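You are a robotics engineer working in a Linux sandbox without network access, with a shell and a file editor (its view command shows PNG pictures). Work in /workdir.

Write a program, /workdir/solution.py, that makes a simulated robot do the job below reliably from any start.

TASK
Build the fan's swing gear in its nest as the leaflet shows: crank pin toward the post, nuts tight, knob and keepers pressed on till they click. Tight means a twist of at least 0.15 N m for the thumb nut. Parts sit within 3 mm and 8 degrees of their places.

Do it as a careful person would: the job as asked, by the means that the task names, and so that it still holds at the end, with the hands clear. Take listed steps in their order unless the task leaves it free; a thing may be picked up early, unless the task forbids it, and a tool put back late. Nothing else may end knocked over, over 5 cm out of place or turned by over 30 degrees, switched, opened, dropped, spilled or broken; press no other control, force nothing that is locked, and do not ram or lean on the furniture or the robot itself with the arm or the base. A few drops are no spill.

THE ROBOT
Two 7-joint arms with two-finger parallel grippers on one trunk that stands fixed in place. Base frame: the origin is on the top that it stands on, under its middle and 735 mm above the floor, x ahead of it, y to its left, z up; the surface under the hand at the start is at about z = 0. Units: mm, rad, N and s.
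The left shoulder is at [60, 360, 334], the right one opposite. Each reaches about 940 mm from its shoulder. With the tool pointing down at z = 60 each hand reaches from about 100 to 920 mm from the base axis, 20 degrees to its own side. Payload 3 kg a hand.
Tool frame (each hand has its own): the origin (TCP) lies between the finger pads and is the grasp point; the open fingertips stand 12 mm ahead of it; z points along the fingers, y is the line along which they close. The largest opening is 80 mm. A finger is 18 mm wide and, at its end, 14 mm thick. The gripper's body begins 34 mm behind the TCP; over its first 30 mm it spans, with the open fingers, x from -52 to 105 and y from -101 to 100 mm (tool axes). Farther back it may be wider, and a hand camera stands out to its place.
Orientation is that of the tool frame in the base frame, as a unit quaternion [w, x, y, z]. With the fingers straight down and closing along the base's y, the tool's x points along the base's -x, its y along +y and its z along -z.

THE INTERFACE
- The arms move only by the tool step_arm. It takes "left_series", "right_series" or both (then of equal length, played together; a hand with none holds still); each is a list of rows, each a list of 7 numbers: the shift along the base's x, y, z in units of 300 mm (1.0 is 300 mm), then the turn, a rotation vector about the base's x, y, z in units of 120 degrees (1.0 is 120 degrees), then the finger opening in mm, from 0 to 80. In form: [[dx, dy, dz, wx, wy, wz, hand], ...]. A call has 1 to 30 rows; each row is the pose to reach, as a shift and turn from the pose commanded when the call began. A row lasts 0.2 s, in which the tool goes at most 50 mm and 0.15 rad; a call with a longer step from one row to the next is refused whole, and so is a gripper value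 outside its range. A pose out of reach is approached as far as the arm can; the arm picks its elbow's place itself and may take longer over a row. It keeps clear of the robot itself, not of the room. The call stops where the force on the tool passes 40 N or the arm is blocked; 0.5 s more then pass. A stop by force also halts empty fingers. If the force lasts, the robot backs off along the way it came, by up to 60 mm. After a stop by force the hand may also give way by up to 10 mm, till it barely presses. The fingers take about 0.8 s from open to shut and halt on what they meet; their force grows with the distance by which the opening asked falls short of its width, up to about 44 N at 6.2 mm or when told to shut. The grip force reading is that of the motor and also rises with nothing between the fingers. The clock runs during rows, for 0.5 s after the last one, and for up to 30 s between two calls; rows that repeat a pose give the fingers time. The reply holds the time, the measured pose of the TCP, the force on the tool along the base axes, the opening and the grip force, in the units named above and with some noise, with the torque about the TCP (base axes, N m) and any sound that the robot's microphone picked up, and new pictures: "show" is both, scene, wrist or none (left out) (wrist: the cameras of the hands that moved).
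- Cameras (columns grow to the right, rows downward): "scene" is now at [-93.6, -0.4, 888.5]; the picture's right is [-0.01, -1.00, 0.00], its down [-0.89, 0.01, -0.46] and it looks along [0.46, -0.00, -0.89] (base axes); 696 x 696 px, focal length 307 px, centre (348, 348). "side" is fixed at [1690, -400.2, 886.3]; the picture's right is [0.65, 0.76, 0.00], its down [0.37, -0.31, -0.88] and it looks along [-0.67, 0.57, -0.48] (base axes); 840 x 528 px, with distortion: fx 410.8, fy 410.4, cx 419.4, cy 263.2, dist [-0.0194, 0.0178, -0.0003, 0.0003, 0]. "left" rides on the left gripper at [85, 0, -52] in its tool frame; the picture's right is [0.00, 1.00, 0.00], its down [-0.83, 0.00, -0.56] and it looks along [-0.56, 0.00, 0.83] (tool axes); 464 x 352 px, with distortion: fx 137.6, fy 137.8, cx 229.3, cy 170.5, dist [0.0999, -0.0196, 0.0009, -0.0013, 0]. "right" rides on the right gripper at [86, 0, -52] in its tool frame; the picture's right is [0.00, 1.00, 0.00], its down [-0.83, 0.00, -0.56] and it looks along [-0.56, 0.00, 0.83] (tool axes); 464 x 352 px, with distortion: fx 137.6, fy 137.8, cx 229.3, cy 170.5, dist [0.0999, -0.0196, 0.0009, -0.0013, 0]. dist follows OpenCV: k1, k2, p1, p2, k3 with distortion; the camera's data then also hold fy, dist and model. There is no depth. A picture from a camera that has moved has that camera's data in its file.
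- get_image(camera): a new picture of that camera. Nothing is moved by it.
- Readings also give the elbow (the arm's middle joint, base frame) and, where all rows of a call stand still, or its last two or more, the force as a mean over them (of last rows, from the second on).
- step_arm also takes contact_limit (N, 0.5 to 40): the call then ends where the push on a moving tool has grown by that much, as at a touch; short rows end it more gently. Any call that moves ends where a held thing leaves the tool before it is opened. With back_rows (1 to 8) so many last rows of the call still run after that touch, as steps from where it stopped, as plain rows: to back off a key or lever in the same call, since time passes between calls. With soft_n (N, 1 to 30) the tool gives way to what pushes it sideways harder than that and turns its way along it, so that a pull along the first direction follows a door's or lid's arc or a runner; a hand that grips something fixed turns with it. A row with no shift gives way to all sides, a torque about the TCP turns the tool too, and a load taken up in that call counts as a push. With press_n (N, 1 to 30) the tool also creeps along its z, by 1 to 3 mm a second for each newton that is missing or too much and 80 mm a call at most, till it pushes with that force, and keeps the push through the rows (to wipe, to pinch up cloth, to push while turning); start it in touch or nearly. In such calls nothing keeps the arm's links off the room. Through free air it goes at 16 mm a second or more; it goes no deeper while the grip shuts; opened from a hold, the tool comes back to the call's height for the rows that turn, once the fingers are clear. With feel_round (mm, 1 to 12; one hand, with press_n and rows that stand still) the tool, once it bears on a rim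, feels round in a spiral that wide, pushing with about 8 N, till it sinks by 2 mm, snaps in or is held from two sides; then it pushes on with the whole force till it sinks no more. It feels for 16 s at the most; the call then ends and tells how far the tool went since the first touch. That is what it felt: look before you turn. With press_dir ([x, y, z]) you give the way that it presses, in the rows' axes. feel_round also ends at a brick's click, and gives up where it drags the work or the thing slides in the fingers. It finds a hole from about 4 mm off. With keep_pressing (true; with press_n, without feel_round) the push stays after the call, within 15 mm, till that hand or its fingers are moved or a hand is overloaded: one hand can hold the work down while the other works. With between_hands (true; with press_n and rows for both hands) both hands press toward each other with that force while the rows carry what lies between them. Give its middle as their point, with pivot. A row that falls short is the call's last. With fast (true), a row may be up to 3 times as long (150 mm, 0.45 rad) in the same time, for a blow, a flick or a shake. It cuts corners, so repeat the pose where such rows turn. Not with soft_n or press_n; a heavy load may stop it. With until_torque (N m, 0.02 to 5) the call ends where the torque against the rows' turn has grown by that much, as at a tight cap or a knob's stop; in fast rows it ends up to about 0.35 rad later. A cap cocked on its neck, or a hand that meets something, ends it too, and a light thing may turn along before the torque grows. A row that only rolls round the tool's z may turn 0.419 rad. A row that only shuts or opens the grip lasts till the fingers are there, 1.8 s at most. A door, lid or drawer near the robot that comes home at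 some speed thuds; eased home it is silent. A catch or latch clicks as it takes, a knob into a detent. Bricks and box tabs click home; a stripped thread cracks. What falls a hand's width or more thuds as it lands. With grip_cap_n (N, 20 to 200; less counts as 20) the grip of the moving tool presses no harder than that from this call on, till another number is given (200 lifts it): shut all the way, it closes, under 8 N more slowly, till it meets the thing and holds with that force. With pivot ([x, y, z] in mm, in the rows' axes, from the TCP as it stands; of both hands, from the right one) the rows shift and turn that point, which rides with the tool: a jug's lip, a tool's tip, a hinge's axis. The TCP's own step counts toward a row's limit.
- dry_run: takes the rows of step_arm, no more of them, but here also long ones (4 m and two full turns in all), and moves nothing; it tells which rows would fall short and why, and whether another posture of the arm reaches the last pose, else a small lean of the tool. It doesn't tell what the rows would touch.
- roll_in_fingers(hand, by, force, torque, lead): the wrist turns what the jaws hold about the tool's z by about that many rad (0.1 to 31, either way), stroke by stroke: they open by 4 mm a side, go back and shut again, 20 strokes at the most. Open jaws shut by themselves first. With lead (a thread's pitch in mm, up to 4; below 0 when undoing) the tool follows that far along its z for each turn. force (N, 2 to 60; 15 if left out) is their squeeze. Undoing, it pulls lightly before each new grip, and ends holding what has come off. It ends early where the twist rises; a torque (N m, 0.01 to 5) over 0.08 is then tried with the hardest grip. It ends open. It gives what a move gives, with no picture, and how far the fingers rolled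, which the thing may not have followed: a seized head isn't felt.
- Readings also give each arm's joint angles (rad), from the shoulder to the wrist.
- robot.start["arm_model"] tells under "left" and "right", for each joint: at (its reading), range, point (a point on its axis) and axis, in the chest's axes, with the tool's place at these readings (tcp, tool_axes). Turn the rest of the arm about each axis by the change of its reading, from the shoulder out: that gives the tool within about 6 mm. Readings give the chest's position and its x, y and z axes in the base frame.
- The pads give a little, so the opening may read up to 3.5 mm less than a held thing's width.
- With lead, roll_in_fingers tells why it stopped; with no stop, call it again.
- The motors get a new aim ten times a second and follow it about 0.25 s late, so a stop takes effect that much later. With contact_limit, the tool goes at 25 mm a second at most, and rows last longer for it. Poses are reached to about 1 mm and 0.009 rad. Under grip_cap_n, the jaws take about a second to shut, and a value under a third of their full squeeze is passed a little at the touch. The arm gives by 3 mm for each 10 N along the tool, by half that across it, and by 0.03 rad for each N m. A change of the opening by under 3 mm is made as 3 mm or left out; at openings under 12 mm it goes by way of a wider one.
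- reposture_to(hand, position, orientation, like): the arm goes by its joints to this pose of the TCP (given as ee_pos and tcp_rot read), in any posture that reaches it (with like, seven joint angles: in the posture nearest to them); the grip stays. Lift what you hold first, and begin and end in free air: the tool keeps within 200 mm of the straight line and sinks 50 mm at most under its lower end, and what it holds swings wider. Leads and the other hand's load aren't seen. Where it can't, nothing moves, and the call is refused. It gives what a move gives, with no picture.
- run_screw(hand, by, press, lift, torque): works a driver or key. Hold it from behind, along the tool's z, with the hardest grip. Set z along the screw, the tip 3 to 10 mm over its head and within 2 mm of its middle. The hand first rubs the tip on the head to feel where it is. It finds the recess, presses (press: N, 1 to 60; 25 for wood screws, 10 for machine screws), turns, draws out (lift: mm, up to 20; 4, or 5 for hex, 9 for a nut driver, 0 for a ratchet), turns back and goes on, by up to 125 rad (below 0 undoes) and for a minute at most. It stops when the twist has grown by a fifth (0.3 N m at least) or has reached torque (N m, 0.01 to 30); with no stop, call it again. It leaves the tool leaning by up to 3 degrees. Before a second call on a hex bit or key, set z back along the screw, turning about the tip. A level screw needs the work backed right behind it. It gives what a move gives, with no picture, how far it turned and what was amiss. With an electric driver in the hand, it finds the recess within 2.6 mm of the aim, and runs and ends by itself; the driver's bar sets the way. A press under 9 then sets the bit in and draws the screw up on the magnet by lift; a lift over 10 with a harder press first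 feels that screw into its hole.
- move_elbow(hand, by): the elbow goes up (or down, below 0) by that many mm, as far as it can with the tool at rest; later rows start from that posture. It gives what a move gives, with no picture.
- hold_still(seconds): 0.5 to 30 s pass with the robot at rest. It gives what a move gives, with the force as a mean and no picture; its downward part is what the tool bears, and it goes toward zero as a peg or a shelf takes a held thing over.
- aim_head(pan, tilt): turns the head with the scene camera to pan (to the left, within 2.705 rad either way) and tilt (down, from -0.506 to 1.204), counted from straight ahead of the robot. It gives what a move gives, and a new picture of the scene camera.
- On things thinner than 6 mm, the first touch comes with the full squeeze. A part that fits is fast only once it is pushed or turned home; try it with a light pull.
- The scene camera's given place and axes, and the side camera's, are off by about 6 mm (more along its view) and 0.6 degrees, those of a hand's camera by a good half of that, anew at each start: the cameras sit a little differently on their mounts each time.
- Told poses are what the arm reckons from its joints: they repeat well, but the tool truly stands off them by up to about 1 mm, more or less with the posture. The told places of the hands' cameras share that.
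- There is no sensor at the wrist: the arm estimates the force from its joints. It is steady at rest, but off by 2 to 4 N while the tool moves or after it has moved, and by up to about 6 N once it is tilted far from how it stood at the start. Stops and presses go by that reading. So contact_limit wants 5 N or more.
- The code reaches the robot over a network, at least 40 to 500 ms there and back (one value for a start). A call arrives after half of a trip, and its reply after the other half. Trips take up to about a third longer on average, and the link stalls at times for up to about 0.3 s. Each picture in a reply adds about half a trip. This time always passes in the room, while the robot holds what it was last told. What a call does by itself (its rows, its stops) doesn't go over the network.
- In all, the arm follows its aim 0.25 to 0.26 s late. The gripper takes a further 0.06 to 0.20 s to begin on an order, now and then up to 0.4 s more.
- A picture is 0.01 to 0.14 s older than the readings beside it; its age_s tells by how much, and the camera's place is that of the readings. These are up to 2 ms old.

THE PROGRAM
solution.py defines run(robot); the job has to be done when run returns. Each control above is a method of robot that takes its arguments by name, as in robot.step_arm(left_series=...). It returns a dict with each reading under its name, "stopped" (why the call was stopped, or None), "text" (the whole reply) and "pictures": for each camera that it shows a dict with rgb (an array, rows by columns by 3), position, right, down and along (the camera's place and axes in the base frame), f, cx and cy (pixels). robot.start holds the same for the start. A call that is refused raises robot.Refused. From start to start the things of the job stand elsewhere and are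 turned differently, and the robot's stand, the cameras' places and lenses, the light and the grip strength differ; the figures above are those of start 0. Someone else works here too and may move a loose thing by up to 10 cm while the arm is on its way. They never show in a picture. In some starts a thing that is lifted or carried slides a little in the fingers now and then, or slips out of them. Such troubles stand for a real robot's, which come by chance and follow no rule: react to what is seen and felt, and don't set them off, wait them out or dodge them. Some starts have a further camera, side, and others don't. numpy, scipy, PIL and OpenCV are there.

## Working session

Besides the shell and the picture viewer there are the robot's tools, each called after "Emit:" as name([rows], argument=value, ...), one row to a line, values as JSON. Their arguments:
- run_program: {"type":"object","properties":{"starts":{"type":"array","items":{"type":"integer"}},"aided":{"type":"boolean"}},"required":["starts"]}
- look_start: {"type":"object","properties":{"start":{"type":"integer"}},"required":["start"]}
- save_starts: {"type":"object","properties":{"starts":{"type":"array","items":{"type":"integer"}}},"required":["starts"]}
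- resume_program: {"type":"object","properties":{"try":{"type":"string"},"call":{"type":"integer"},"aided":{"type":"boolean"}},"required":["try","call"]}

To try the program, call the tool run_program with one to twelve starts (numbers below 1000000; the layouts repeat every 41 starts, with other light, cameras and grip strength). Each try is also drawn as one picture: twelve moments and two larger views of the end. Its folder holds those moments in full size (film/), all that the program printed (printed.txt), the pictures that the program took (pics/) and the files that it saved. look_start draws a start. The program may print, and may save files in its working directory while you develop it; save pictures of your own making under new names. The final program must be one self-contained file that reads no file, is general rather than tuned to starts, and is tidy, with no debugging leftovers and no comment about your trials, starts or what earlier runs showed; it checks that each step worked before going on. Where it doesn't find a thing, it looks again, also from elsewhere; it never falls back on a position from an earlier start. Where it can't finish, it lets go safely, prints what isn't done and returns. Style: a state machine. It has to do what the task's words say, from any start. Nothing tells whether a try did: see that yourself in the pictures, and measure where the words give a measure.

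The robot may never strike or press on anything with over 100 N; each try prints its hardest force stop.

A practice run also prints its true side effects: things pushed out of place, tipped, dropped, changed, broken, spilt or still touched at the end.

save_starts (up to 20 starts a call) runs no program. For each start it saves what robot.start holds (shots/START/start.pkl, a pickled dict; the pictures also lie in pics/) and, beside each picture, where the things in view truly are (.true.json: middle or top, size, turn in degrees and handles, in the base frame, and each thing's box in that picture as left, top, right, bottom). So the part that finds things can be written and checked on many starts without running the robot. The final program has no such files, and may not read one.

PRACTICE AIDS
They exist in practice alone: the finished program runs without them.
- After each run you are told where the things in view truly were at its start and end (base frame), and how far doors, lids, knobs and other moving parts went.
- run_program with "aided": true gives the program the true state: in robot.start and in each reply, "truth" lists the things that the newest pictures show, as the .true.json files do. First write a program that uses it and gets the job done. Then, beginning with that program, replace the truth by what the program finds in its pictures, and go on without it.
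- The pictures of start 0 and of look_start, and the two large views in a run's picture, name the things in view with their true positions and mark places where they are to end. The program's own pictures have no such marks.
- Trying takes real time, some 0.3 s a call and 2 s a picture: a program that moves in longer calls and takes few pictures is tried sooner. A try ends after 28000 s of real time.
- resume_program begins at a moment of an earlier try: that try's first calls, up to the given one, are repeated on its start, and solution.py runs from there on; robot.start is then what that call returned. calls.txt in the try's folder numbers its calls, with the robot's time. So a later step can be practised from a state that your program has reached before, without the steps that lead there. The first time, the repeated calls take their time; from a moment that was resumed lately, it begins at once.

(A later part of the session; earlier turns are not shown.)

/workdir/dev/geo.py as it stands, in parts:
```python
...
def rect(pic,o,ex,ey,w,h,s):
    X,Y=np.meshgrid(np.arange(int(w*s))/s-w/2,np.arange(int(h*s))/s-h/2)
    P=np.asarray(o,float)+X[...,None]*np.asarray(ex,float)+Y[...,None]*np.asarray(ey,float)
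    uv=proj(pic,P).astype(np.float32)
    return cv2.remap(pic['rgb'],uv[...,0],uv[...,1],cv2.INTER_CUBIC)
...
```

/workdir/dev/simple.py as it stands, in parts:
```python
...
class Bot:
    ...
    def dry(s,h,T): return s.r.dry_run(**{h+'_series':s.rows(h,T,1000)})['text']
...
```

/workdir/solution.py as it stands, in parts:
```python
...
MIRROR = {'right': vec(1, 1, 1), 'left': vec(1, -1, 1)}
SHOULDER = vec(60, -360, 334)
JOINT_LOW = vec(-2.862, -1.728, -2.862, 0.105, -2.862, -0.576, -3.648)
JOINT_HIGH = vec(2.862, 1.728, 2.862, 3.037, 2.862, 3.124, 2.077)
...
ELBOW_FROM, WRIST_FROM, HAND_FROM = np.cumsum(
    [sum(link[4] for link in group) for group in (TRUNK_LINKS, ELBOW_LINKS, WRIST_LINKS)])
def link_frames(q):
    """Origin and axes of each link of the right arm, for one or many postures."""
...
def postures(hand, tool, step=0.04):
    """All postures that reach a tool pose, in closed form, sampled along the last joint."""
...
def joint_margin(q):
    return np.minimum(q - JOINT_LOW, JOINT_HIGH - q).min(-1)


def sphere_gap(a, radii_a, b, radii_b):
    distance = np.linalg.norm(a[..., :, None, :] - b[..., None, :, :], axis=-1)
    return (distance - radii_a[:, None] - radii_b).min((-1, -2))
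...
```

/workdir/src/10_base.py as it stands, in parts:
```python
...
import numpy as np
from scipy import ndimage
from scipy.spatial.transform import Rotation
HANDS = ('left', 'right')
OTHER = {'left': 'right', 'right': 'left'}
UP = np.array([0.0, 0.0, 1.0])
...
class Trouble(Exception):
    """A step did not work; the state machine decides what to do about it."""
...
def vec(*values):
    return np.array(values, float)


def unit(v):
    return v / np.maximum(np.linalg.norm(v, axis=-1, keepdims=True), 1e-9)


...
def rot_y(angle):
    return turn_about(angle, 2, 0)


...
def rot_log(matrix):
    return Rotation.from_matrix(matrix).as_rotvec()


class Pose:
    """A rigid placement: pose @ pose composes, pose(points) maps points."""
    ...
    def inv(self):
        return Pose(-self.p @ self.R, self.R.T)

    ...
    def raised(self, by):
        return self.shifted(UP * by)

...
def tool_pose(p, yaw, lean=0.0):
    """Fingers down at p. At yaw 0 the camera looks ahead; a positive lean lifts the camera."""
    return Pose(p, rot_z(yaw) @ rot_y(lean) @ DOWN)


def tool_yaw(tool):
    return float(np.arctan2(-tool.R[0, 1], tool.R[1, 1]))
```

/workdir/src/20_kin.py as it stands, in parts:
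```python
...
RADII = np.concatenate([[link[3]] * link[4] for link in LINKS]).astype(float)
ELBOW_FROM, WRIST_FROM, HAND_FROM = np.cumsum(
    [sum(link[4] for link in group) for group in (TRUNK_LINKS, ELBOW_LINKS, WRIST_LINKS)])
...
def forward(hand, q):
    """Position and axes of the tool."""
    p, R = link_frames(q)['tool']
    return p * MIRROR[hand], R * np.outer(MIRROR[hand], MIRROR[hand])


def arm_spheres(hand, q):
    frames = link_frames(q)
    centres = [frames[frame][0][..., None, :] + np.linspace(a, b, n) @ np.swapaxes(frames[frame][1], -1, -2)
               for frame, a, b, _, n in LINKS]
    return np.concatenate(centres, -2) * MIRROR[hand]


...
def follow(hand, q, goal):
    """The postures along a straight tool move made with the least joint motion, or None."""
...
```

View /workdir/runs/006_start1/film.png

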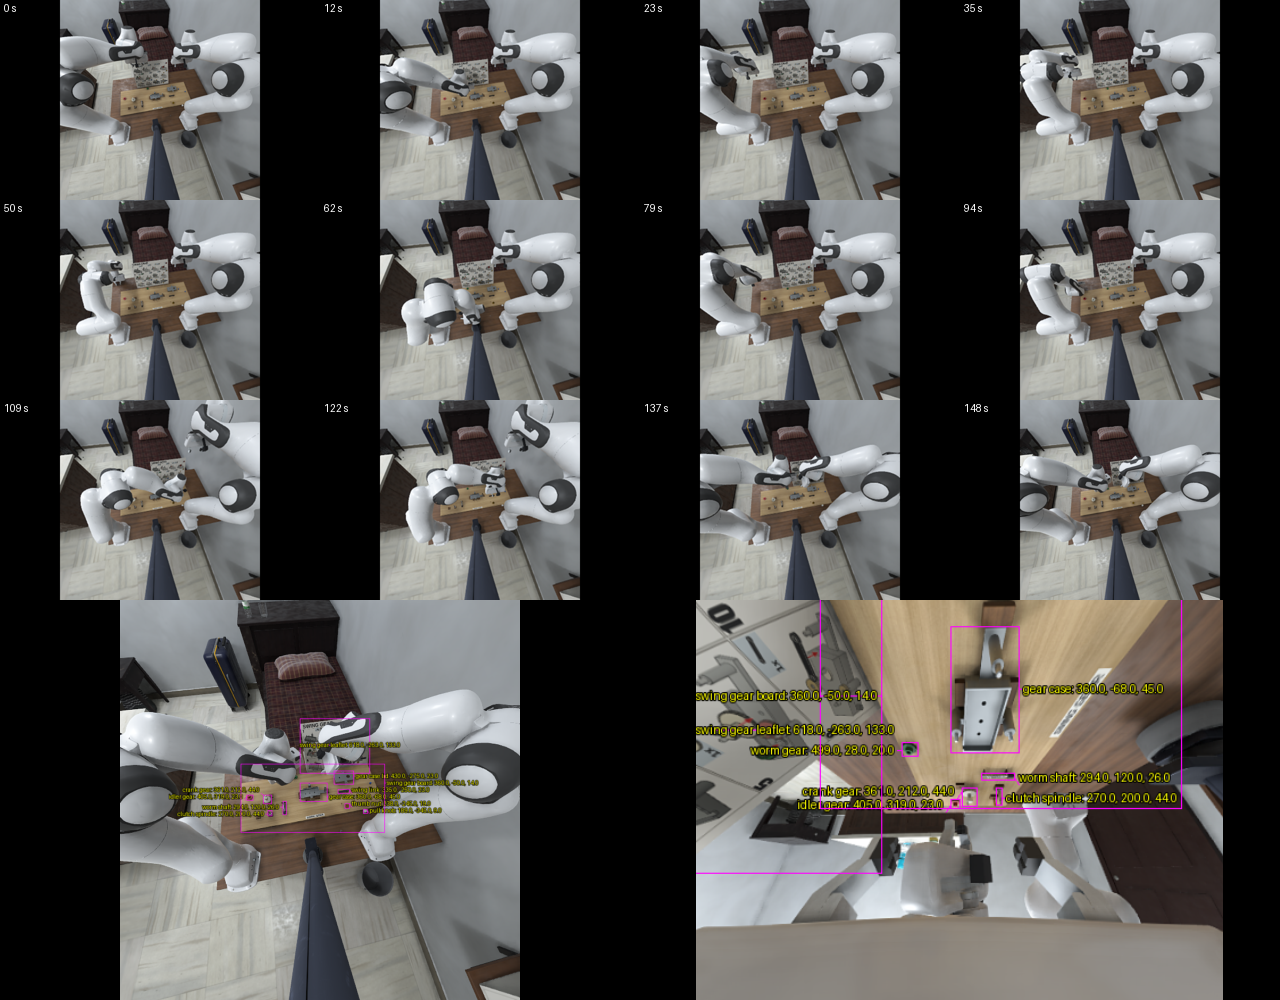

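```bash
cd /workdir; head -5 runs/006_start1/printed.txt; cat > /tmp/a.py <<'E'
import pickle,re
exec(open('src/10_base.py').read()+open('src/20_kin.py').read())
np.set_printoptions(precision=0,suppress=True,linewidth=200)
MAST=np.linspace((0,0,0),(0,0,900),31)
O=arm_spheres('right',np.array([0,-.5,0,1.6,0,1.5,0]))[:9]
for q,m,g,R,t in pickle.load(open('runs/006_start1/dry.pkl','rb')):
    r=re.search(r'\(row (\d): ([^;]*); short by ([\d.]+) mm',t)
    if not r: print(t);continue
    p0=forward('left',q)[0]; a,b=(p0,m) if r[1]=='1' else (m,g)
    p=b+unit(a-b)*float(r[3]); P=follow('left',q,Pose(p,R))
    if P is None: print('nofollow',r[2]); continue
    S=arm_spheres('left',P[-1])
    D=np.linalg.norm(S[:,None]-O,axis=-1)-RADII[:,None]-RADII[:9]; i,j=np.unravel_index(D.argmin(),D.shape)
    M=np.linalg.norm(S[:,None]-MAST,axis=-1)-RADII[:,None]; k,l=np.unravel_index(M.argmin(),M.shape)
    print('%4.0f'%np.degrees(tool_yaw(Pose(p,R))),'%.1f'%R[2,2],g,p,r[1],r[2][:34],'base %.0f %d %d'%(D.min(),i-HAND_FROM,j) if g[1] else 'mast %.0f %d z%.0f'%(M.min(),k-HAND_FROM,MAST[l,2]))
L=pickle.load(open('runs/006_start1/log.pkl','rb'))
ims=[cv2.resize(l['pic']['rgb'][::-1,::-1,::-1][50:260,110:350],None,fx=2,fy=2,interpolation=cv2.INTER_CUBIC) for l in L]
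cv2.imwrite('/tmp/m.png',np.hstack(ims[1:4]))
E
python3 /tmp/a.py
```

```text
fine [-0.1  0.2 -0.3]
(0, 0, 0) [ 0.   0.2 -0.3] [0. 0. 0.] [-1.8, -0.9, 2.0]
(0, 0, 0) [ 0.   0.2 -0.3] [0. 0. 0.] [-1.7, -0.9, 1.9]
(0.3, 0, 0) [-0.3  0.2 -0.3] [0. 0. 0.] [-1.8, -1.0, 2.0]
(0.3, 0, 0) [ 0.5 -0.1 -0.3] [0. 0. 0.] [-2.8, -0.4, 2.5]
every row is in reach
every row is in reach
every row is in reach
every row is in reach
every row is in reach
every row is in reach
  90 -1.0 [  60. -360.   20.] [ 250. -290.   20.] 2 the arm would meet the robot's bod base 45 0 4
  90 -1.0 [  60. -360.  100.] [ 253. -284.  107.] 1 the arm would meet the other arm base 52 0 6
  90 -1.0 [ 120. -420.   20.] [ 250. -290.   20.] 2 the arm would meet the robot's bod base 46 0 4
  90 -1.0 [   0. -250.   20.] [ 171. -216.   20.] 2 the arm would meet the robot's bod base 41 6 4
  90 -1.0 [ 0.  0. 30.] [ 68. -54.  30.] 2 the arm would meet the robot's bod mast -5 -5 z240
  90 -1.0 [  0.   0. 150.] [ 59. -47. 150.] 2 the arm would meet the robot's bod mast -7 -5 z360
 180 -1.0 [  60. -360.   20.] [ 208. -305.   20.] 2 the arm would meet the robot's bod base 37 -5 7
 180 -1.0 [  60. -360.  100.] [ 212. -304.  100.] 2 the arm would meet the robot's bod base 40 -5 8
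 180 -1.0 [ 120. -420.   20.] [ 213. -327.   20.] 2 the arm would meet the other arm base 21 -5 7
 180 -1.0 [   0. -250.   20.] [ 176. -215.   20.] 2 the arm would meet the robot's bod base 45 0 4
 180 -1.0 [ 0.  0. 30.] [ 62. -50.  30.] 2 the arm would meet the robot's bod mast -3 -5 z240
 180 -1.0 [  0.   0. 150.] [ 41. -33. 150.] 2 the arm would meet the robot's bod mast 9 -6 z360
 -90 -1.0 [  60. -360.   20.] [ 249. -291.   20.] 2 the arm would meet the robot's bod base 44 5 4
 -90 -1.0 [  60. -360.  100.] [ 249. -291.  100.] 2 the arm would meet the robot's bod base 45 5 5
 -90 -1.0 [ 120. -420.   20.] [ 249. -291.   20.] 2 the arm would meet the robot's bod base 44 5 4
 -90 -1.0 [   0. -250.   20.] [ 136. -223.   20.] 2 the arm would meet the robot's bod base 46 5 4
 -90 -1.0 [ 0.  0. 30.] [ 68. -54.  30.] 2 the arm would meet the robot's bod mast -11 -5 z240
 -90 -1.0 [  0.   0. 150.] [ 49. -39. 150.] 2 the arm would meet the robot's bod mast 5 -6 z360
  -0 -0.9 [  60. -360.   20.] [ 215. -303.   20.] 2 the arm would meet the robot's bod base 40 6 4
  -0 -0.9 [  60. -360.  100.] [ 179. -316.  100.] 2 the arm would meet the other arm base 1 6 6
  -0 -0.9 [ 120. -420.   20.] [ 220. -320.   20.] 2 the arm would meet the robot's bod base 38 6 4
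  -0 -0.9 [   0. -250.   20.] [ 148. -220.   20.] 2 the arm would meet the robot's bod base 47 5 4
  -0 -0.9 [ 0.  0. 30.] [ 62. -49.  30.] 2 the arm would meet the robot's bod mast 29 6 z120
  -0 -0.9 [  0.   0. 150.] [ 37. -29. 150.] 2 the arm would meet the robot's bod mast -1 -5 z390
  45 -0.9 [  60. -360.   20.] [ 212. -304.   20.] 2 the arm would meet the robot's bod base 39 6 4
  45 -0.9 [  60. -360.  100.] [ 181. -315.  100.] 2 the arm would meet the other arm base 5 6 6
  45 -0.9 [ 120. -420.   20.] [ 213. -327.   20.] 2 the arm would meet the robot's bod base 38 6 4
  45 -0.9 [   0. -250.   20.] [ 150. -220.   20.] 2 the arm would meet the robot's bod base 39 6 4
  45 -0.9 [ 0.  0. 30.] [ 98. -79.  30.] 2 the arm would meet the robot's bod mast 38 0 z90
  45 -0.9 [  0.   0. 150.] [ 34. -27. 150.] 2 the arm would meet the robot's bod mast -27 -5 z390
  90 -0.9 [  60. -360.   20.] [ 235. -295.   20.] 2 the arm would meet the robot's bod base 35 -5 7
  90 -0.9 [  60. -360.  100.] [ 253. -284.  107.] 1 the arm would meet the other arm base 66 -5 8
  90 -0.9 [ 120. -420.   20.] [ 240. -300.   20.] 2 the arm would meet the robot's bod base 35 -5 7
  90 -0.9 [   0. -250.   20.] [ 142. -222.   20.] 2 the arm would meet the robot's bod base 41 6 4
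  90 -0.9 [ 0.  0. 30.] [114. -91.  30.] 2 the arm would meet the robot's bod mast 2 -14 z450
  90 -0.9 [  0.   0. 150.] [ 88. -71. 150.] 2 the arm would meet the robot's bod mast -15 -7 z360
```

View /tmp/m.png

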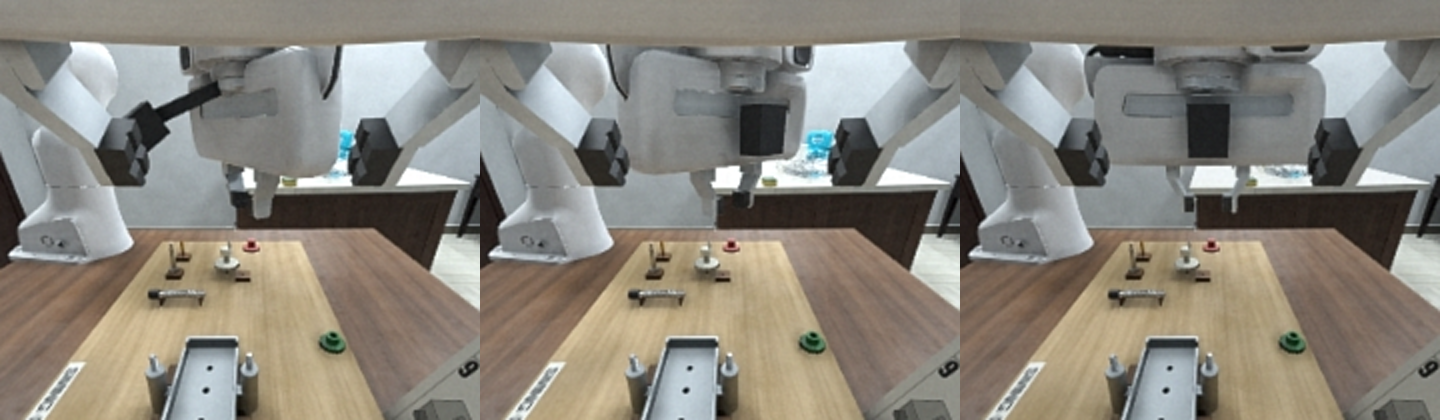

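```bash
cd /workdir; cat > src/30_shapes.py <<'E'


# ---------------------------------------------------------------- shapes

class Cylinder:
    """A cylinder along z (or x) with an optional bore."""

    def __init__(self, radius, z0, z1, at=(0, 0), bore=0.0, lying=False):
        self.radius, self.z0, self.z1, self.bore = radius, z0, z1, bore
        self.frame = Pose((0, *at), rot_y(np.pi / 2)) if lying else Pose((*at, 0))

    def distance(self, points):
        p = (points - self.frame.p) @ self.frame.R
        r = np.hypot(p[..., 0], p[..., 1])
        out = np.maximum(r - self.radius, self.bore - r) if self.bore else r - self.radius
        along = np.maximum(self.z0 - p[..., 2], p[..., 2] - self.z1)
        return np.hypot(np.maximum(out, 0), np.maximum(along, 0)) + np.minimum(np.maximum(out, along), 0)

    def edges(self, eye, spacing):
        """Points and tangents of the rims and of the outline seen from eye."""
        found = [circle(r, z, spacing) for r in (self.radius, self.bore) if r for z in (self.z0, self.z1)]
        x, y, _ = self.frame.inv()(eye)
        if np.hypot(x, y) > self.radius:
            for side in (1, -1):
                a = np.arctan2(y, x) + side * np.arccos(self.radius / np.hypot(x, y))
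                x0, y0 = self.radius * np.cos(a), self.radius * np.sin(a)
                found.append(segment((x0, y0, self.z0), (x0, y0, self.z1), spacing))
        return [(self.frame(p), t @ self.frame.R.T) for p, t in found]


class Box:
    def __init__(self, x, y, z):
        self.low, self.high = np.array([x, y, z], float).T

    def distance(self, points):
        out = np.maximum(self.low - points, points - self.high)
        return np.linalg.norm(np.maximum(out, 0), axis=-1) + np.minimum(out.max(-1), 0)

    def edges(self, eye, spacing):
        corners = [np.where(pick, self.high, self.low) for pick in np.ndindex(2, 2, 2)]
        return [segment(corners[i], corners[i + bit], spacing)
                for bit in (1, 2, 4) for i in range(8) if not i & bit]

    def grid(self, spacing):
        axes = [np.linspace(a, b, int((b - a) / spacing) + 2) for a, b in zip(self.low, self.high)]
        return np.stack(np.meshgrid(*axes), -1).reshape(-1, 3)


def circle(radius, z, spacing):
    a = np.linspace(0, 2 * np.pi, max(12, int(2 * np.pi * radius / spacing)), endpoint=False)
    return (np.stack([radius * np.cos(a), radius * np.sin(a), z + 0 * a], 1),
            np.stack([-np.sin(a), np.cos(a), 0 * a], 1))


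def segment(a, b, spacing):
    a, b = vec(*a), vec(*b)
    count = int(np.linalg.norm(b - a) / spacing)
    along = (np.arange(count)[:, None] + 0.5) / max(count, 1)
    return a + along * (b - a), 0 * along + unit(b - a)


class Body:
    """Solids at a pose."""

    def __init__(self, solids, pose):
        self.solids, self.pose = solids, pose

    def distance(self, points):
        local = self.pose.inv()(points)
        return np.min([solid.distance(local) for solid in self.solids], 0)


def hand_solids(opening):
    """The gripper in its tool frame: body, camera, the lump opposite it, and the fingers."""
    solids = [Box((-30, 30), (-101, 101), (-100, -34)), Box((70, 105), (-20, 20), (-75, -50)),
              Box((-52, -30), (-20, 20), (-90, -44))]
    for side in (1, -1):
        for x, y, z in ((9, (0, 14), (-6, 12)), (10, (3, 22), (-20, -6)), (11, (6, 27), (-34, -20))):
            solids.append(Box((-x, x), sorted(side * (opening / 2 + v) for v in y), z))
    return solids
E
cat > src/40_arm.py <<'E'


# ---------------------------------------------------------------- moving the arms

REST = vec(0.1, -0.35, 0, 2.05, 0, 1.45, 0)
WITHDRAWN = {'left': vec(-0.55, -0.5, 0, 1.75, 0, 1.8, 0), 'right': vec(-0.1, -0.55, 0, 1.4, 0, 1.9, 0)}
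MAST = np.vstack([np.linspace((0, 0, 0), (-110, 0, 900), 19), (10, 0, 40)])
MAST_RADII = np.r_[np.full(19, 48.0), 80.0]
FOOT_RADIUS, FOOT_HEIGHT = 100.0, 150.0
OWN_GAP, OTHER_GAP, ROOM_GAP = 28.0, 25.0, 30.0
SAFE_HEIGHT = 92.0


class Arm:
    """One arm: straight moves, changes of posture, and what room it has for them."""

    def __init__(self, cell, hand):
        self.cell, self.robot, self.hand = cell, cell.robot, hand
        self.aim = self.tool
        self.opening = 80.0
        self.load = np.zeros((0, 3))

    def reading(self, name):
        return self.cell.reply[f'{self.hand}_{name}']

    @property
    def tool(self):
        w, x, y, z = self.reading('tcp_rot')
        return Pose(self.reading('ee_pos'), Rotation.from_quat([x, y, z, w]).as_matrix())

    @property
    def q(self):
        return vec(*self.reading('joint angles'))

    @property
    def width(self):
        return self.reading('grip_width')

    @property
    def force(self):
        return vec(*self.reading('ft_force'))

    @property
    def other(self):
        return self.cell.arms[OTHER[self.hand]]

    # -- room

    def room(self, q, other_q=None):
        """What is left, in mm, beyond the gaps to be kept from the robot, the wall and the leaflet."""
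        q = np.atleast_2d(q)
        spheres = arm_spheres(self.hand, q)
        far, far_radii = spheres[:, WRIST_FROM:], RADII[WRIST_FROM:]
        moving, radii = spheres[:, ELBOW_FROM - 8:], RADII[ELBOW_FROM - 8:]
        other = arm_spheres(OTHER[self.hand], self.other.q if other_q is None else other_q)
        from_foot = np.hypot(far[..., 0] - SHOULDER[0], np.abs(far[..., 1]) + SHOULDER[1]) - FOOT_RADIUS
        foot = np.hypot(np.maximum(from_foot, 0), np.maximum(far[..., 2] - FOOT_HEIGHT, 0)) - far_radii
        gaps = [sphere_gap(spheres[:, :ELBOW_FROM], RADII[:ELBOW_FROM], far, far_radii) - OWN_GAP,
                sphere_gap(moving, radii, other, RADII) - OTHER_GAP,
                sphere_gap(moving, radii, MAST, MAST_RADII), foot.min(1),
                (self.cell.surroundings.distance(moving) - radii).min(1) - ROOM_GAP,
                (spheres[:, ELBOW_FROM:HAND_FROM, 2] - RADII[ELBOW_FROM:HAND_FROM]).min(1) - 60]
        return np.min(gaps, 0)

    def awkwardness(self, q, room):
        """Low for postures with the elbow up, far from joint ends, obstacles and a stretched arm."""
        q = np.atleast_2d(q)
        margins = np.minimum(q - JOINT_LOW, JOINT_HIGH - q)
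        sideways = np.abs(link_frames(q)['upper'][1][:, 2, 1])
        return (3 * sideways + 0.25 * np.abs(q[:, 2]) + 0.25 * np.abs(q[:, 4]) + 0.05 * np.abs(q[:, 6] + 0.8)
                + 3 * np.maximum(1 - margins / 0.25, 0).sum(1) + 2 * np.maximum(1 - room / 25, 0)
                + 3 * np.maximum(1.1 - q[:, 3], 0))

    def best_posture(self, tool, other_q=None, near=None):
        """The handiest posture at a tool pose and its awkwardness, or None."""
        q = postures(self.hand, tool, 0.06)
        q = q[(joint_margin(q) > 0.04) & (q[:, 3] > 0.65) & (np.abs(q[:, 2]) < 1.7)]
        if not len(q):
            return None
        room = self.room(q, other_q)
        cost = self.awkwardness(q, room) + np.where(room > 0, 0, np.inf)
        if near is not None:
            cost += 0.3 * np.linalg.norm(q - near, axis=1)
        return (q[cost.argmin()], cost.min()) if np.isfinite(cost.min()) else None

    def can_follow(self, q, goal, other_q=None):
        """The posture after a straight move from q, or None where there is no room for it."""
        path = follow(self.hand, q, goal)
        if path is None or joint_margin(path).min() < 0.015 or self.room(path, other_q).min() < -4:
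            return None
        return path[-1]

    # -- straight moves

    def rows(self, goal, step, hold, opening):
        shift, turn = goal.p - self.aim.p, rot_log(goal.R @ self.aim.R.T)
        count = int(np.clip(np.ceil(max(np.linalg.norm(shift) / step, np.linalg.norm(turn) / 0.12)), 1, 30 - hold))
        parts = np.minimum(np.arange(1, count + hold + 1) / count, 1)
        return [[*(shift * s / 300).tolist(), *(turn * s / np.radians(120)).tolist(), float(opening)] for s in parts]

    def move(self, goal, step=25.0, hold=0, opening=None, **options):
        """Moves straight to a pose. Returns whether the arm got there without a stop."""
        if opening is not None:
            self.opening = float(np.clip(opening, 0, 80))
        rows = self.rows(goal, step, hold, self.opening)
        reply = self.cell.note(self.robot.step_arm(**{f'{self.hand}_series': rows}, **options))
        arrived = not reply['stopped'] and 'out of reach' not in reply['text']
        self.aim = goal if arrived and 'press_n' not in options else self.tool
        return arrived

    def reaches(self, *goals):
        rows = [self.rows(goal, 1e3, 0, self.opening)[-1] for goal in goals]
        return 'fall short' not in self.robot.dry_run(**{f'{self.hand}_series': rows})['text']

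    def go(self, goal, step=25.0, **options):
        """A straight move through free air."""
        if not self.move(goal, step, **options):
            raise Trouble(f'the {self.hand} arm did not get through: {self.cell.reply["stopped"]}')

    def set_opening(self, opening, **options):
        self.move(self.aim, opening=opening, **options)

    # -- changes of posture

    def swing_is_free(self, a, b):
        """Whether the joints can run evenly from a to b with the hand and its load above the parts."""
        path = np.linspace(a, b, int(np.abs(b - a).max() / 0.06) + 3)
        if self.room(path[1:-1]).min() < min(0, self.room([a, b]).min()) - 3:
            return False
        p, R = forward(self.hand, path)
        line = unit(p[-1] - p[0])
        if np.linalg.norm(np.cross(p - p[0], line), axis=1).max() > 180 or p[:, 2].min() < p[[0, -1], 2].min() - 35:
            return False
        points = np.vstack([self.load] + [box.grid(60) for box in hand_solids(self.opening)])
        points = p[:, None] + points @ np.swapaxes(R, 1, 2)
        low = points[..., 2].min(1)
        floor = np.minimum(SAFE_HEIGHT, np.linspace(low[0], low[-1], len(low)) - 4)
        below = points[points[..., 2] < SAFE_HEIGHT]
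        return bool((low >= floor).all()) and (not len(below) or self.cell.gap_to_things(below) > 10)

    def stations(self, q):
        """Postures near q with the tool higher, or farther from the arm's foot."""
        p, R = forward(self.hand, q)
        outward = unit((p - SHOULDER * MIRROR[self.hand]) * (1, 1, 0))
        found = []
        for out, up in ((0, 70), (70, 40), (-70, 70), (130, 110), (-150, 150)):
            options = postures(self.hand, Pose(p + out * outward + up * UP, R), 0.06)
            options = options[joint_margin(options) > 0.04]
            options = options[np.argsort(np.linalg.norm(options - q, axis=1))[:12]]
            if len(options):
                found += list(options[self.room(options) > 0][:1])
        return found

    def route(self, goal):
        """The shortest chain of free swings to a posture."""
        nodes = [self.q, goal]
        if self.swing_is_free(*nodes):
            return [goal]
        nodes += self.stations(self.q) + self.stations(goal) + [REST]
        for q1 in (0.0, 0.5, 0.9):
            nodes += [vec(q1, -0.1, 0, 2.45, q5, 0.8 - 0.35 * abs(q5), q7)
                      for q5, q7 in ((0, 0), (self.q[4], self.q[6]), (goal[4], goal[6]))]
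        nodes = np.array(nodes)
        cost = np.abs(nodes[:, None] - nodes).max(-1) + 0.3
        free = set()
        while True:
            distance, before = csgraph.dijkstra(cost, indices=0, return_predecessors=True)
            if distance[1] > 1e3:
                raise Trouble(f'no way for the {self.hand} arm')
            chain = [1]
            while chain[0] != 0:
                chain.insert(0, before[chain[0]])
            for i, j in zip(chain, chain[1:]):
                if (i, j) not in free and not self.swing_is_free(nodes[i], nodes[j]):
                    cost[i, j] = cost[j, i] = 1e4
                    break
                free.add((i, j))
            else:
                return list(nodes[chain[1:]])

    def swing(self, goal):
        """Goes by the joints to a posture."""
        if np.abs(goal - self.q).max() < 0.01:
            return
        for q in self.route(goal):
            p, R = forward(self.hand, q)
            x, y, z, w = Rotation.from_matrix(R).as_quat().tolist()
            try:
                reply = self.cell.note(self.robot.reposture_to(
                    hand=self.hand, position=p.tolist(), orientation=[w, x, y, z], like=q.tolist()))
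            except self.robot.Refused as refusal:
                raise Trouble(f'the {self.hand} arm refused a posture: {refusal}') from None
            self.aim = self.tool if reply['stopped'] else Pose(p, R)
            if reply['stopped']:
                raise Trouble(f'the {self.hand} arm was stopped: {reply["stopped"]}')

    def travel(self, tool):
        """Brings the tool to a pose in free air, in a handy posture."""
        found = self.best_posture(tool, near=self.q)
        if found is None:
            raise Trouble(f'the {self.hand} arm has no posture for {tool.p.round()}')
        self.swing(found[0])

    def withdraw(self):
        self.swing(WITHDRAWN[self.hand])
E
sed -i 's/^from scipy import ndimage/from scipy import ndimage\nfrom scipy.sparse import csgraph/' src/10_base.py
cat > dev/cell0.py <<'E'
import pickle,time
rad=np.radians
np.set_printoptions(precision=2,suppress=True,linewidth=200)
class Cell:
    def __init__(s,robot,bx,by):
        s.robot=robot; s.reply=robot.start; s.log=[]
        s.surroundings=Body([Box((-600,600),(-900,-680),(0,2000)),Box((0,1,),(0,1),(-999,-998))],Pose((bx,by,0)))
        leaf=Box((0,200),(-212,212),(0,305)); s.leaf=Body([leaf],Pose((bx+173,by,0),rot_y(rad(29))))
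        class U:
            def distance(_,p,a=s.surroundings): return np.minimum(a.distance(p),s.leaf.distance(p))
        s.surroundings=U()
        s.arms={h:Arm(s,h) for h in HANDS}
    def note(s,r): s.reply=r; return r
    def gap_to_things(s,p): return 100
    def shot(s,cam,tag):
        r=s.robot.get_image(camera=cam)
        s.log.append({'tag':tag,'cam':cam,'pic':r['pictures'][cam],'read':{k:v for k,v in s.reply.items() if k not in('pictures','truth')},'truth':r.get('truth')}); return r
    def save(s): pickle.dump(s.log,open('log.pkl','wb'))
E
cat src/[1-4]*.py dev/cell0.py > solution.py; cat >> solution.py <<'E'
def run(robot):
    c=Cell(robot,360,-50); L,R=c.arms['left'],c.arms['right']
    def view(a,target,yaw,lean,dist,tag,zmin=0):
        # target on the ray half way between the TCP and the spot under the camera
        T=tool_pose((0,0,0),rad(yaw),rad(lean)); d=unit(vec(-45,0,85)); eye=vec(85,0,-52)
        T=Pose(vec(*target)-T.R@(eye+d*dist),T.R)
        if T.p[2]<zmin: T=T.raised(zmin-T.p[2])
        try:
            hi=T.raised(max(0,108-T.p[2])); a.travel(hi)
            if hi.p[2]>T.p[2]: a.go(T)
            c.shot(a.hand,tag)
            if hi.p[2]>T.p[2]: a.go(hi)
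        except Trouble as e: print(tag,yaw,lean,e)
    R.withdraw()
    for yaw,lean in ((0,0),(-60,0),(-120,0),(-170,0),(60,0),(0,-30),(-90,-30),(-90,30),(0,30),(60,-30),(-90,-50),(0,-50)):
        view(L,(360,-55,35),yaw,lean,150 if lean>-40 else 170,'case',100)
    for tag,t,zmin in (('shaft',(294,120,26),58),('spindle',(270,200,44),95),('axle',(270,270,32),95),('crank',(361,212,44),95),('idler',(405,319,23),52),('worm',(480,28,20),95)):
        for yaw,lean in ((0,0),(-90,0),(-90,-30),(-150,-30),(40,-35)) if tag!='worm' else ((0,0),(-60,0),(0,-30),(60,-30)):
            view(L,t,yaw,lean,105,tag,zmin if tag!='shaft' else 95)
    L.withdraw()
    for tag,t,zmin in (('lid',(430,-275,25),55),('link',(335,-250,23),55),('nut',(238,-245,19),45),('keeper',(363,-436,18),45)):
        for yaw,lean in ((0,0),(90,0),(90,-30),(170,-25),(-40,-30),(40,30)):
            view(R,t,yaw,lean,100 if tag!='lid' else 130,tag,zmin if tag=='keeper' else 60 if tag!='link' else 95)
    for yaw,lean in ((0,0),(90,0),(150,0),(90,-30),(0,-30),(90,30)):
        view(R,(360,-55,35),yaw,lean,150,'case',100)
    for g in (40,20,0): R.set_opening(g); c.shot('right','fingers'); print(g,R.width,c.reply['time_s'])
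    T=tool_pose((600,-50,100),0); x,y,z,w=Rotation.from_matrix(T.R).as_quat().tolist()
    c.save()
    print(robot.dry_run(right_series=R.rows(T,1e3,0,0))['text'])
E
```

```text
(no output)
```

Emit:
run_program(starts=[1], aided=true)

```text
start 1: the program ran to its end; ended at 381 s after 247 calls; force stops 0; side effects: none; picture: runs/007_start1/film.png
truly, at the start (base frame, mm): worm shaft middle [294.0, 120.0, 26.0], turned -90.0 degrees; clutch spindle middle [270.0, 200.0, 44.0], turned -90.0 degrees; idler gear middle [405.0, 319.0, 23.0], turned 19.0 degrees; crank gear middle [361.0, 212.0, 44.0], turned -36.0 degrees; worm gear middle [499.0, 28.0, 20.0], turned -34.0 degrees; gear case lid middle [430.0, -275.0, 23.0], turned -90.0 degrees; swing link middle [335.0, -250.0, 23.0], turned -90.0 degrees; thumb nut middle [238.0, -245.0, 19.0], turned -55.0 degrees; pull knob middle [189.0, -345.0, 9.0], turned 80.0 degrees; link keeper middle [363.0, -436.0, 18.0], turned 50.0 degrees; link keeper middle [416.0, -363.0, 18.0], turned 66.0 degrees; swing gear leaflet middle [632.0, -50.0, 133.0], turned -90.0 degrees; gear case middle [360.0, -68.0, 45.0], turned -90.0 degrees; swing gear board middle [360.0, -50.0, 14.0], turned -90.0 degrees
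truly, at the end (base frame, mm): worm shaft middle [294.0, 120.0, 26.0], turned -90.0 degrees; clutch spindle middle [270.0, 200.0, 44.0], turned -90.0 degrees; idler axle middle [270.0, 270.0, 32.0], turned -90.0 degrees; idler gear middle [405.0, 319.0, 23.0], turned 19.0 degrees; crank gear middle [361.0, 212.0, 44.0], turned -36.0 degrees; worm gear middle [499.0, 28.0, 20.0], turned -34.0 degrees; clutch spring middle [101.0, -177.0, 5.0], turned -139.0 degrees; gear case lid middle [430.0, -275.0, 23.0], turned -90.0 degrees; swing link middle [335.0, -250.0, 23.0], turned -90.0 degrees; thumb nut middle [238.0, -245.0, 19.0], turned -55.0 degrees; pull knob middle [189.0, -345.0, 9.0], turned 80.0 degrees; gear case middle [360.0, -68.0, 45.0], turned -90.0 degrees; swing gear board middle [360.0, -50.0, 14.0], turned -90.0 degrees; swing gear leaflet middle [632.0, -50.0, 133.0], turned -90.0 degrees
case 0 -50 the left arm has no posture for [288. -55. 108.]
spindle 40 -35 no way for the left arm
worm -60 0 the left arm has no posture for [498.  -3. 108.]
nut 90 -30 the right arm has no posture for [ 238. -230.  108.]
nut 170 -25 the right arm has no posture for [ 219. -242.  108.]
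nut -40 -30 no way for the right arm
nut 40 30 no way for the right arm
keeper 0 0 no way for the right arm
keeper 90 0 no way for the right arm
keeper 90 -30 no way for the right arm
keeper 170 -25 no way for the right arm
keeper -40 -30 no way for the right arm
keeper 40 30 no way for the right arm
case 0 0 no way for the right arm
case 90 0 no way for the right arm
case 150 0 no way for the right arm
case 90 -30 no way for the right arm
case 0 -30 no way for the right arm
case 90 30 no way for the right arm
40 40.1 377.4
20 19.9 379.0
0 0.0 380.7
right hand would fall short: row 6, 7, 8, 9, 10, 11, 12, 13, 14 (row 6: joint 5, 6 at its end (1 is at the shoulder); short by 10.0 mm and 0.035 rad; another posture of the arm reaches the last pose)
```

```bash
cd /workdir; cat > dev/view.py <<'E'
import pickle,cv2,numpy as np,sys
sys.path.insert(0,'/workdir/dev')
from geo import *
def vcam(pic,target,half,n=400,gain=1.3):
    "re-projects a picture to a pinhole looking at the target, up = world up"
    e=pic['position']; a=np.asarray(target,float)-e; D=np.linalg.norm(a); a/=D
    r=np.cross(a,[0,0,1]); r=r/np.linalg.norm(r) if np.linalg.norm(r)>.2 else -pic['right']; r=r-a*(r@a); r/=np.linalg.norm(r); d=np.cross(a,r)
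    im=rect(pic,target,r,d,2*half,2*half,n/2/half+1e-9)
    return np.clip(im[:,:,::-1]*gain,0,255).astype(np.uint8).copy(),(lambda P:(lambda v:np.stack([v@r,v@d],-1)/(v@a)[...,None]*D*n/2/half+n/2)(np.asarray(P,float)-e))
def grid(ims,cols):
    ims=list(ims)+[0*ims[0]]*(-len(ims)%cols)
    return np.vstack([np.hstack(ims[i:i+cols]) for i in range(0,len(ims),cols)])
E
cat > /tmp/a.py <<'E'
import sys; sys.path.insert(0,'dev')
from view import *
L=pickle.load(open('runs/007_start1/log.pkl','rb'))
print([(i,l['tag']) for i,l in enumerate(L)])
T={'shaft':((294,120,26),50),'spindle':((270,200,44),42),'axle':((270,270,32),35),'crank':((361,212,44),42),'idler':((405,319,23),25)}
ims=[]
for t,(c,h) in T.items():
    ls=[l for l in L if l['tag']==t][:4]
    ims+=[vcam(l['pic'],c,h,340)[0] for l in ls]
cv2.imwrite('/tmp/m.png',grid(ims,4))
E
python3 /tmp/a.py
```

```text
[(0, 'case'), (1, 'case'), (2, 'case'), (3, 'case'), (4, 'case'), (5, 'case'), (6, 'case'), (7, 'case'), (8, 'case'), (9, 'case'), (10, 'case'), (11, 'shaft'), (12, 'shaft'), (13, 'shaft'), (14, 'shaft'), (15, 'shaft'), (16, 'spindle'), (17, 'spindle'), (18, 'spindle'), (19, 'spindle'), (20, 'axle'), (21, 'axle'), (22, 'axle'), (23, 'axle'), (24, 'axle'), (25, 'crank'), (26, 'crank'), (27, 'crank'), (28, 'crank'), (29, 'crank'), (30, 'idler'), (31, 'idler'), (32, 'idler'), (33, 'idler'), (34, 'idler'), (35, 'worm'), (36, 'worm'), (37, 'worm'), (38, 'lid'), (39, 'lid'), (40, 'lid'), (41, 'lid'), (42, 'lid'), (43, 'lid'), (44, 'link'), (45, 'link'), (46, 'link'), (47, 'link'), (48, 'link'), (49, 'link'), (50, 'nut'), (51, 'nut'), (52, 'fingers'), (53, 'fingers'), (54, 'fingers')]
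```

View /tmp/m.png

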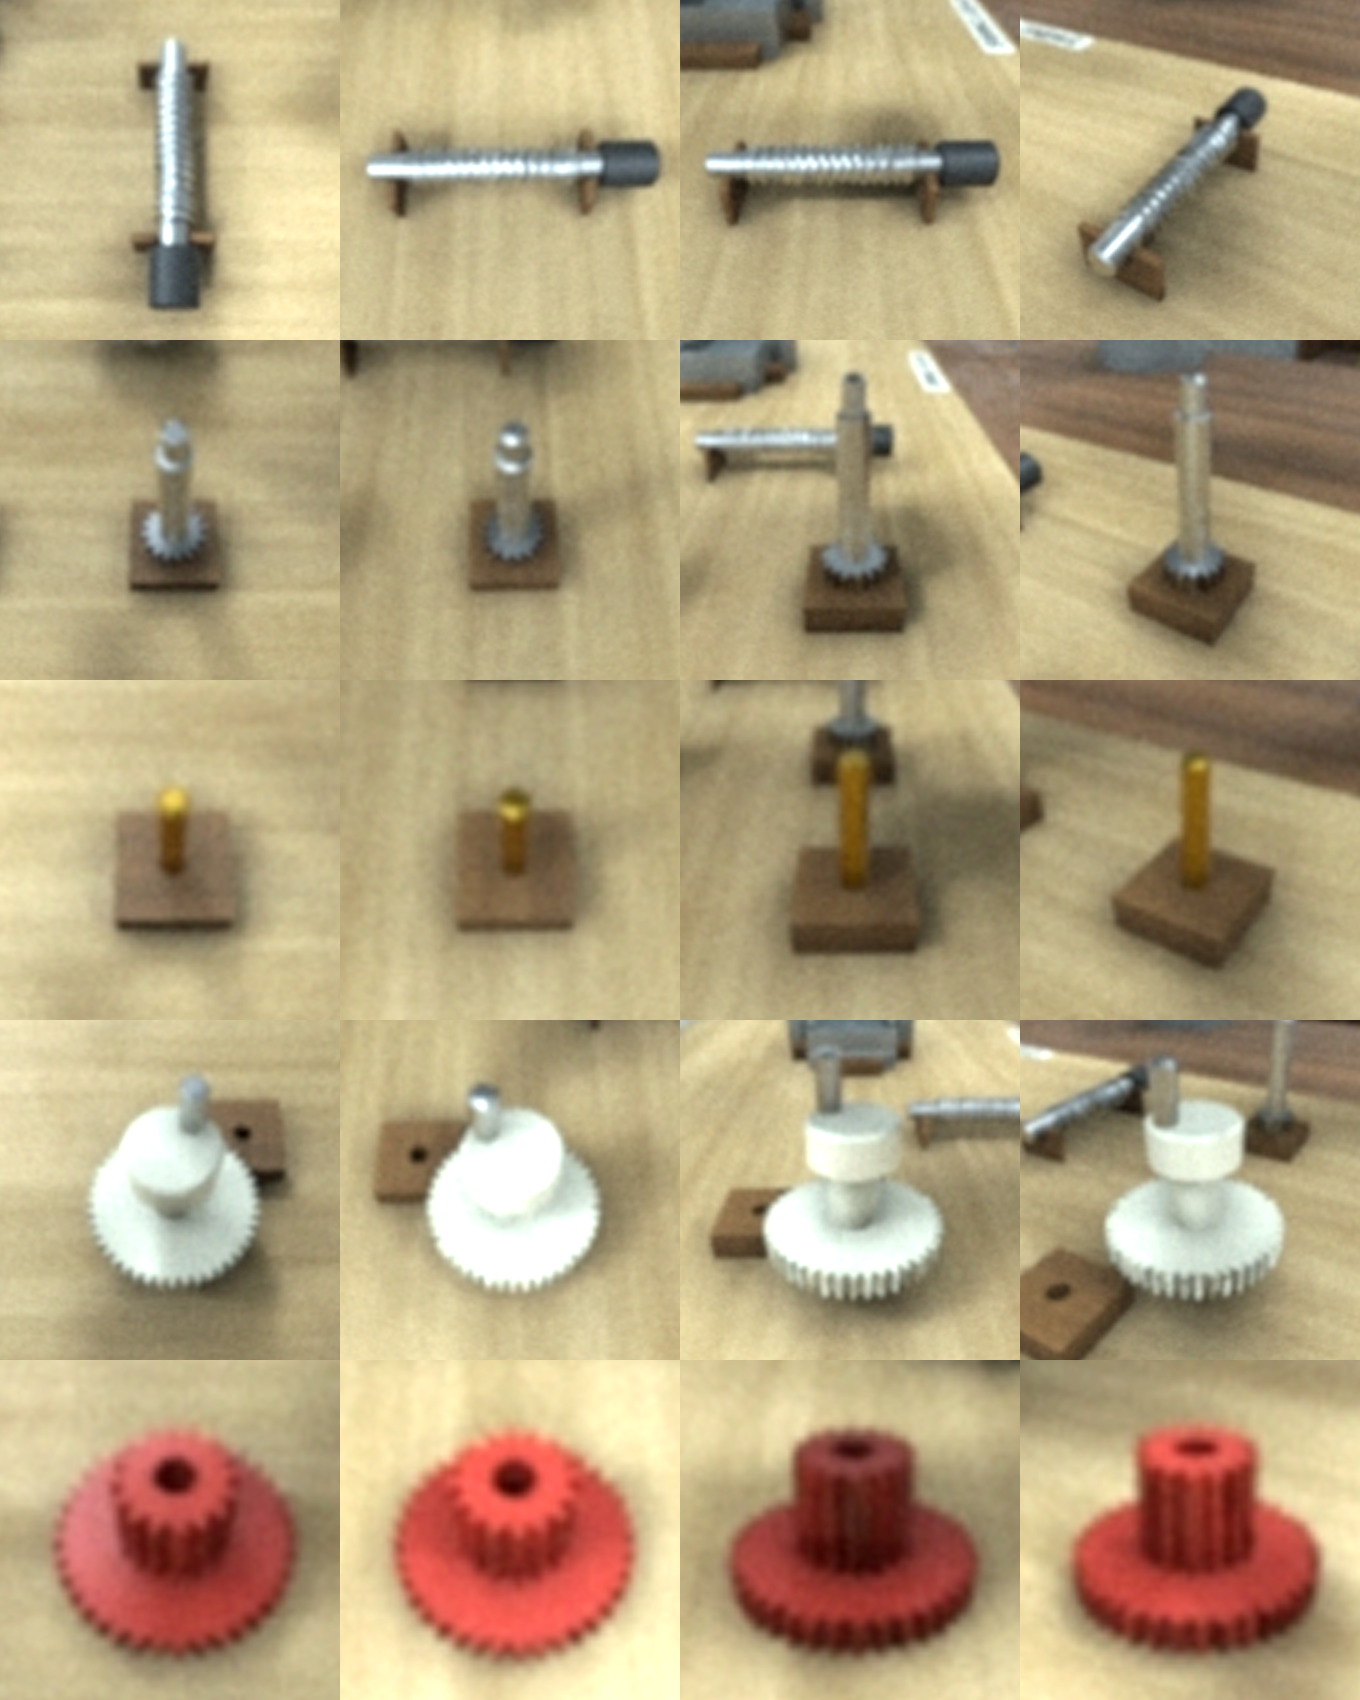

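```bash
cd /workdir; cat > /tmp/a.py <<'E'
import sys; sys.path.insert(0,'dev')
from view import *
L=pickle.load(open('runs/007_start1/log.pkl','rb'))
ims=[vcam(L[i]['pic'],(499,28,20),22,340,1.1)[0] for i in (35,37)]+[vcam(L[i]['pic'],(238,-245,19),22,340,1.1)[0] for i in (50,51)]
ims+=[vcam(L[i]['pic'],(430,-275,25),70,340,1.1)[0] for i in (39,40,42,43)]
ims+=[vcam(L[i]['pic'],(335,-250,23),42,340,1.1)[0] for i in (44,46,48,49)]
a=grid(ims,4)
b=grid([vcam(L[i]['pic'],(360,-68,40),90,680,1.1)[0][100:580] for i in (5,10)],2)
cv2.imwrite('/tmp/m.png',np.vstack([a,b]))
E
python3 /tmp/a.py
```

```text
(no output)
```

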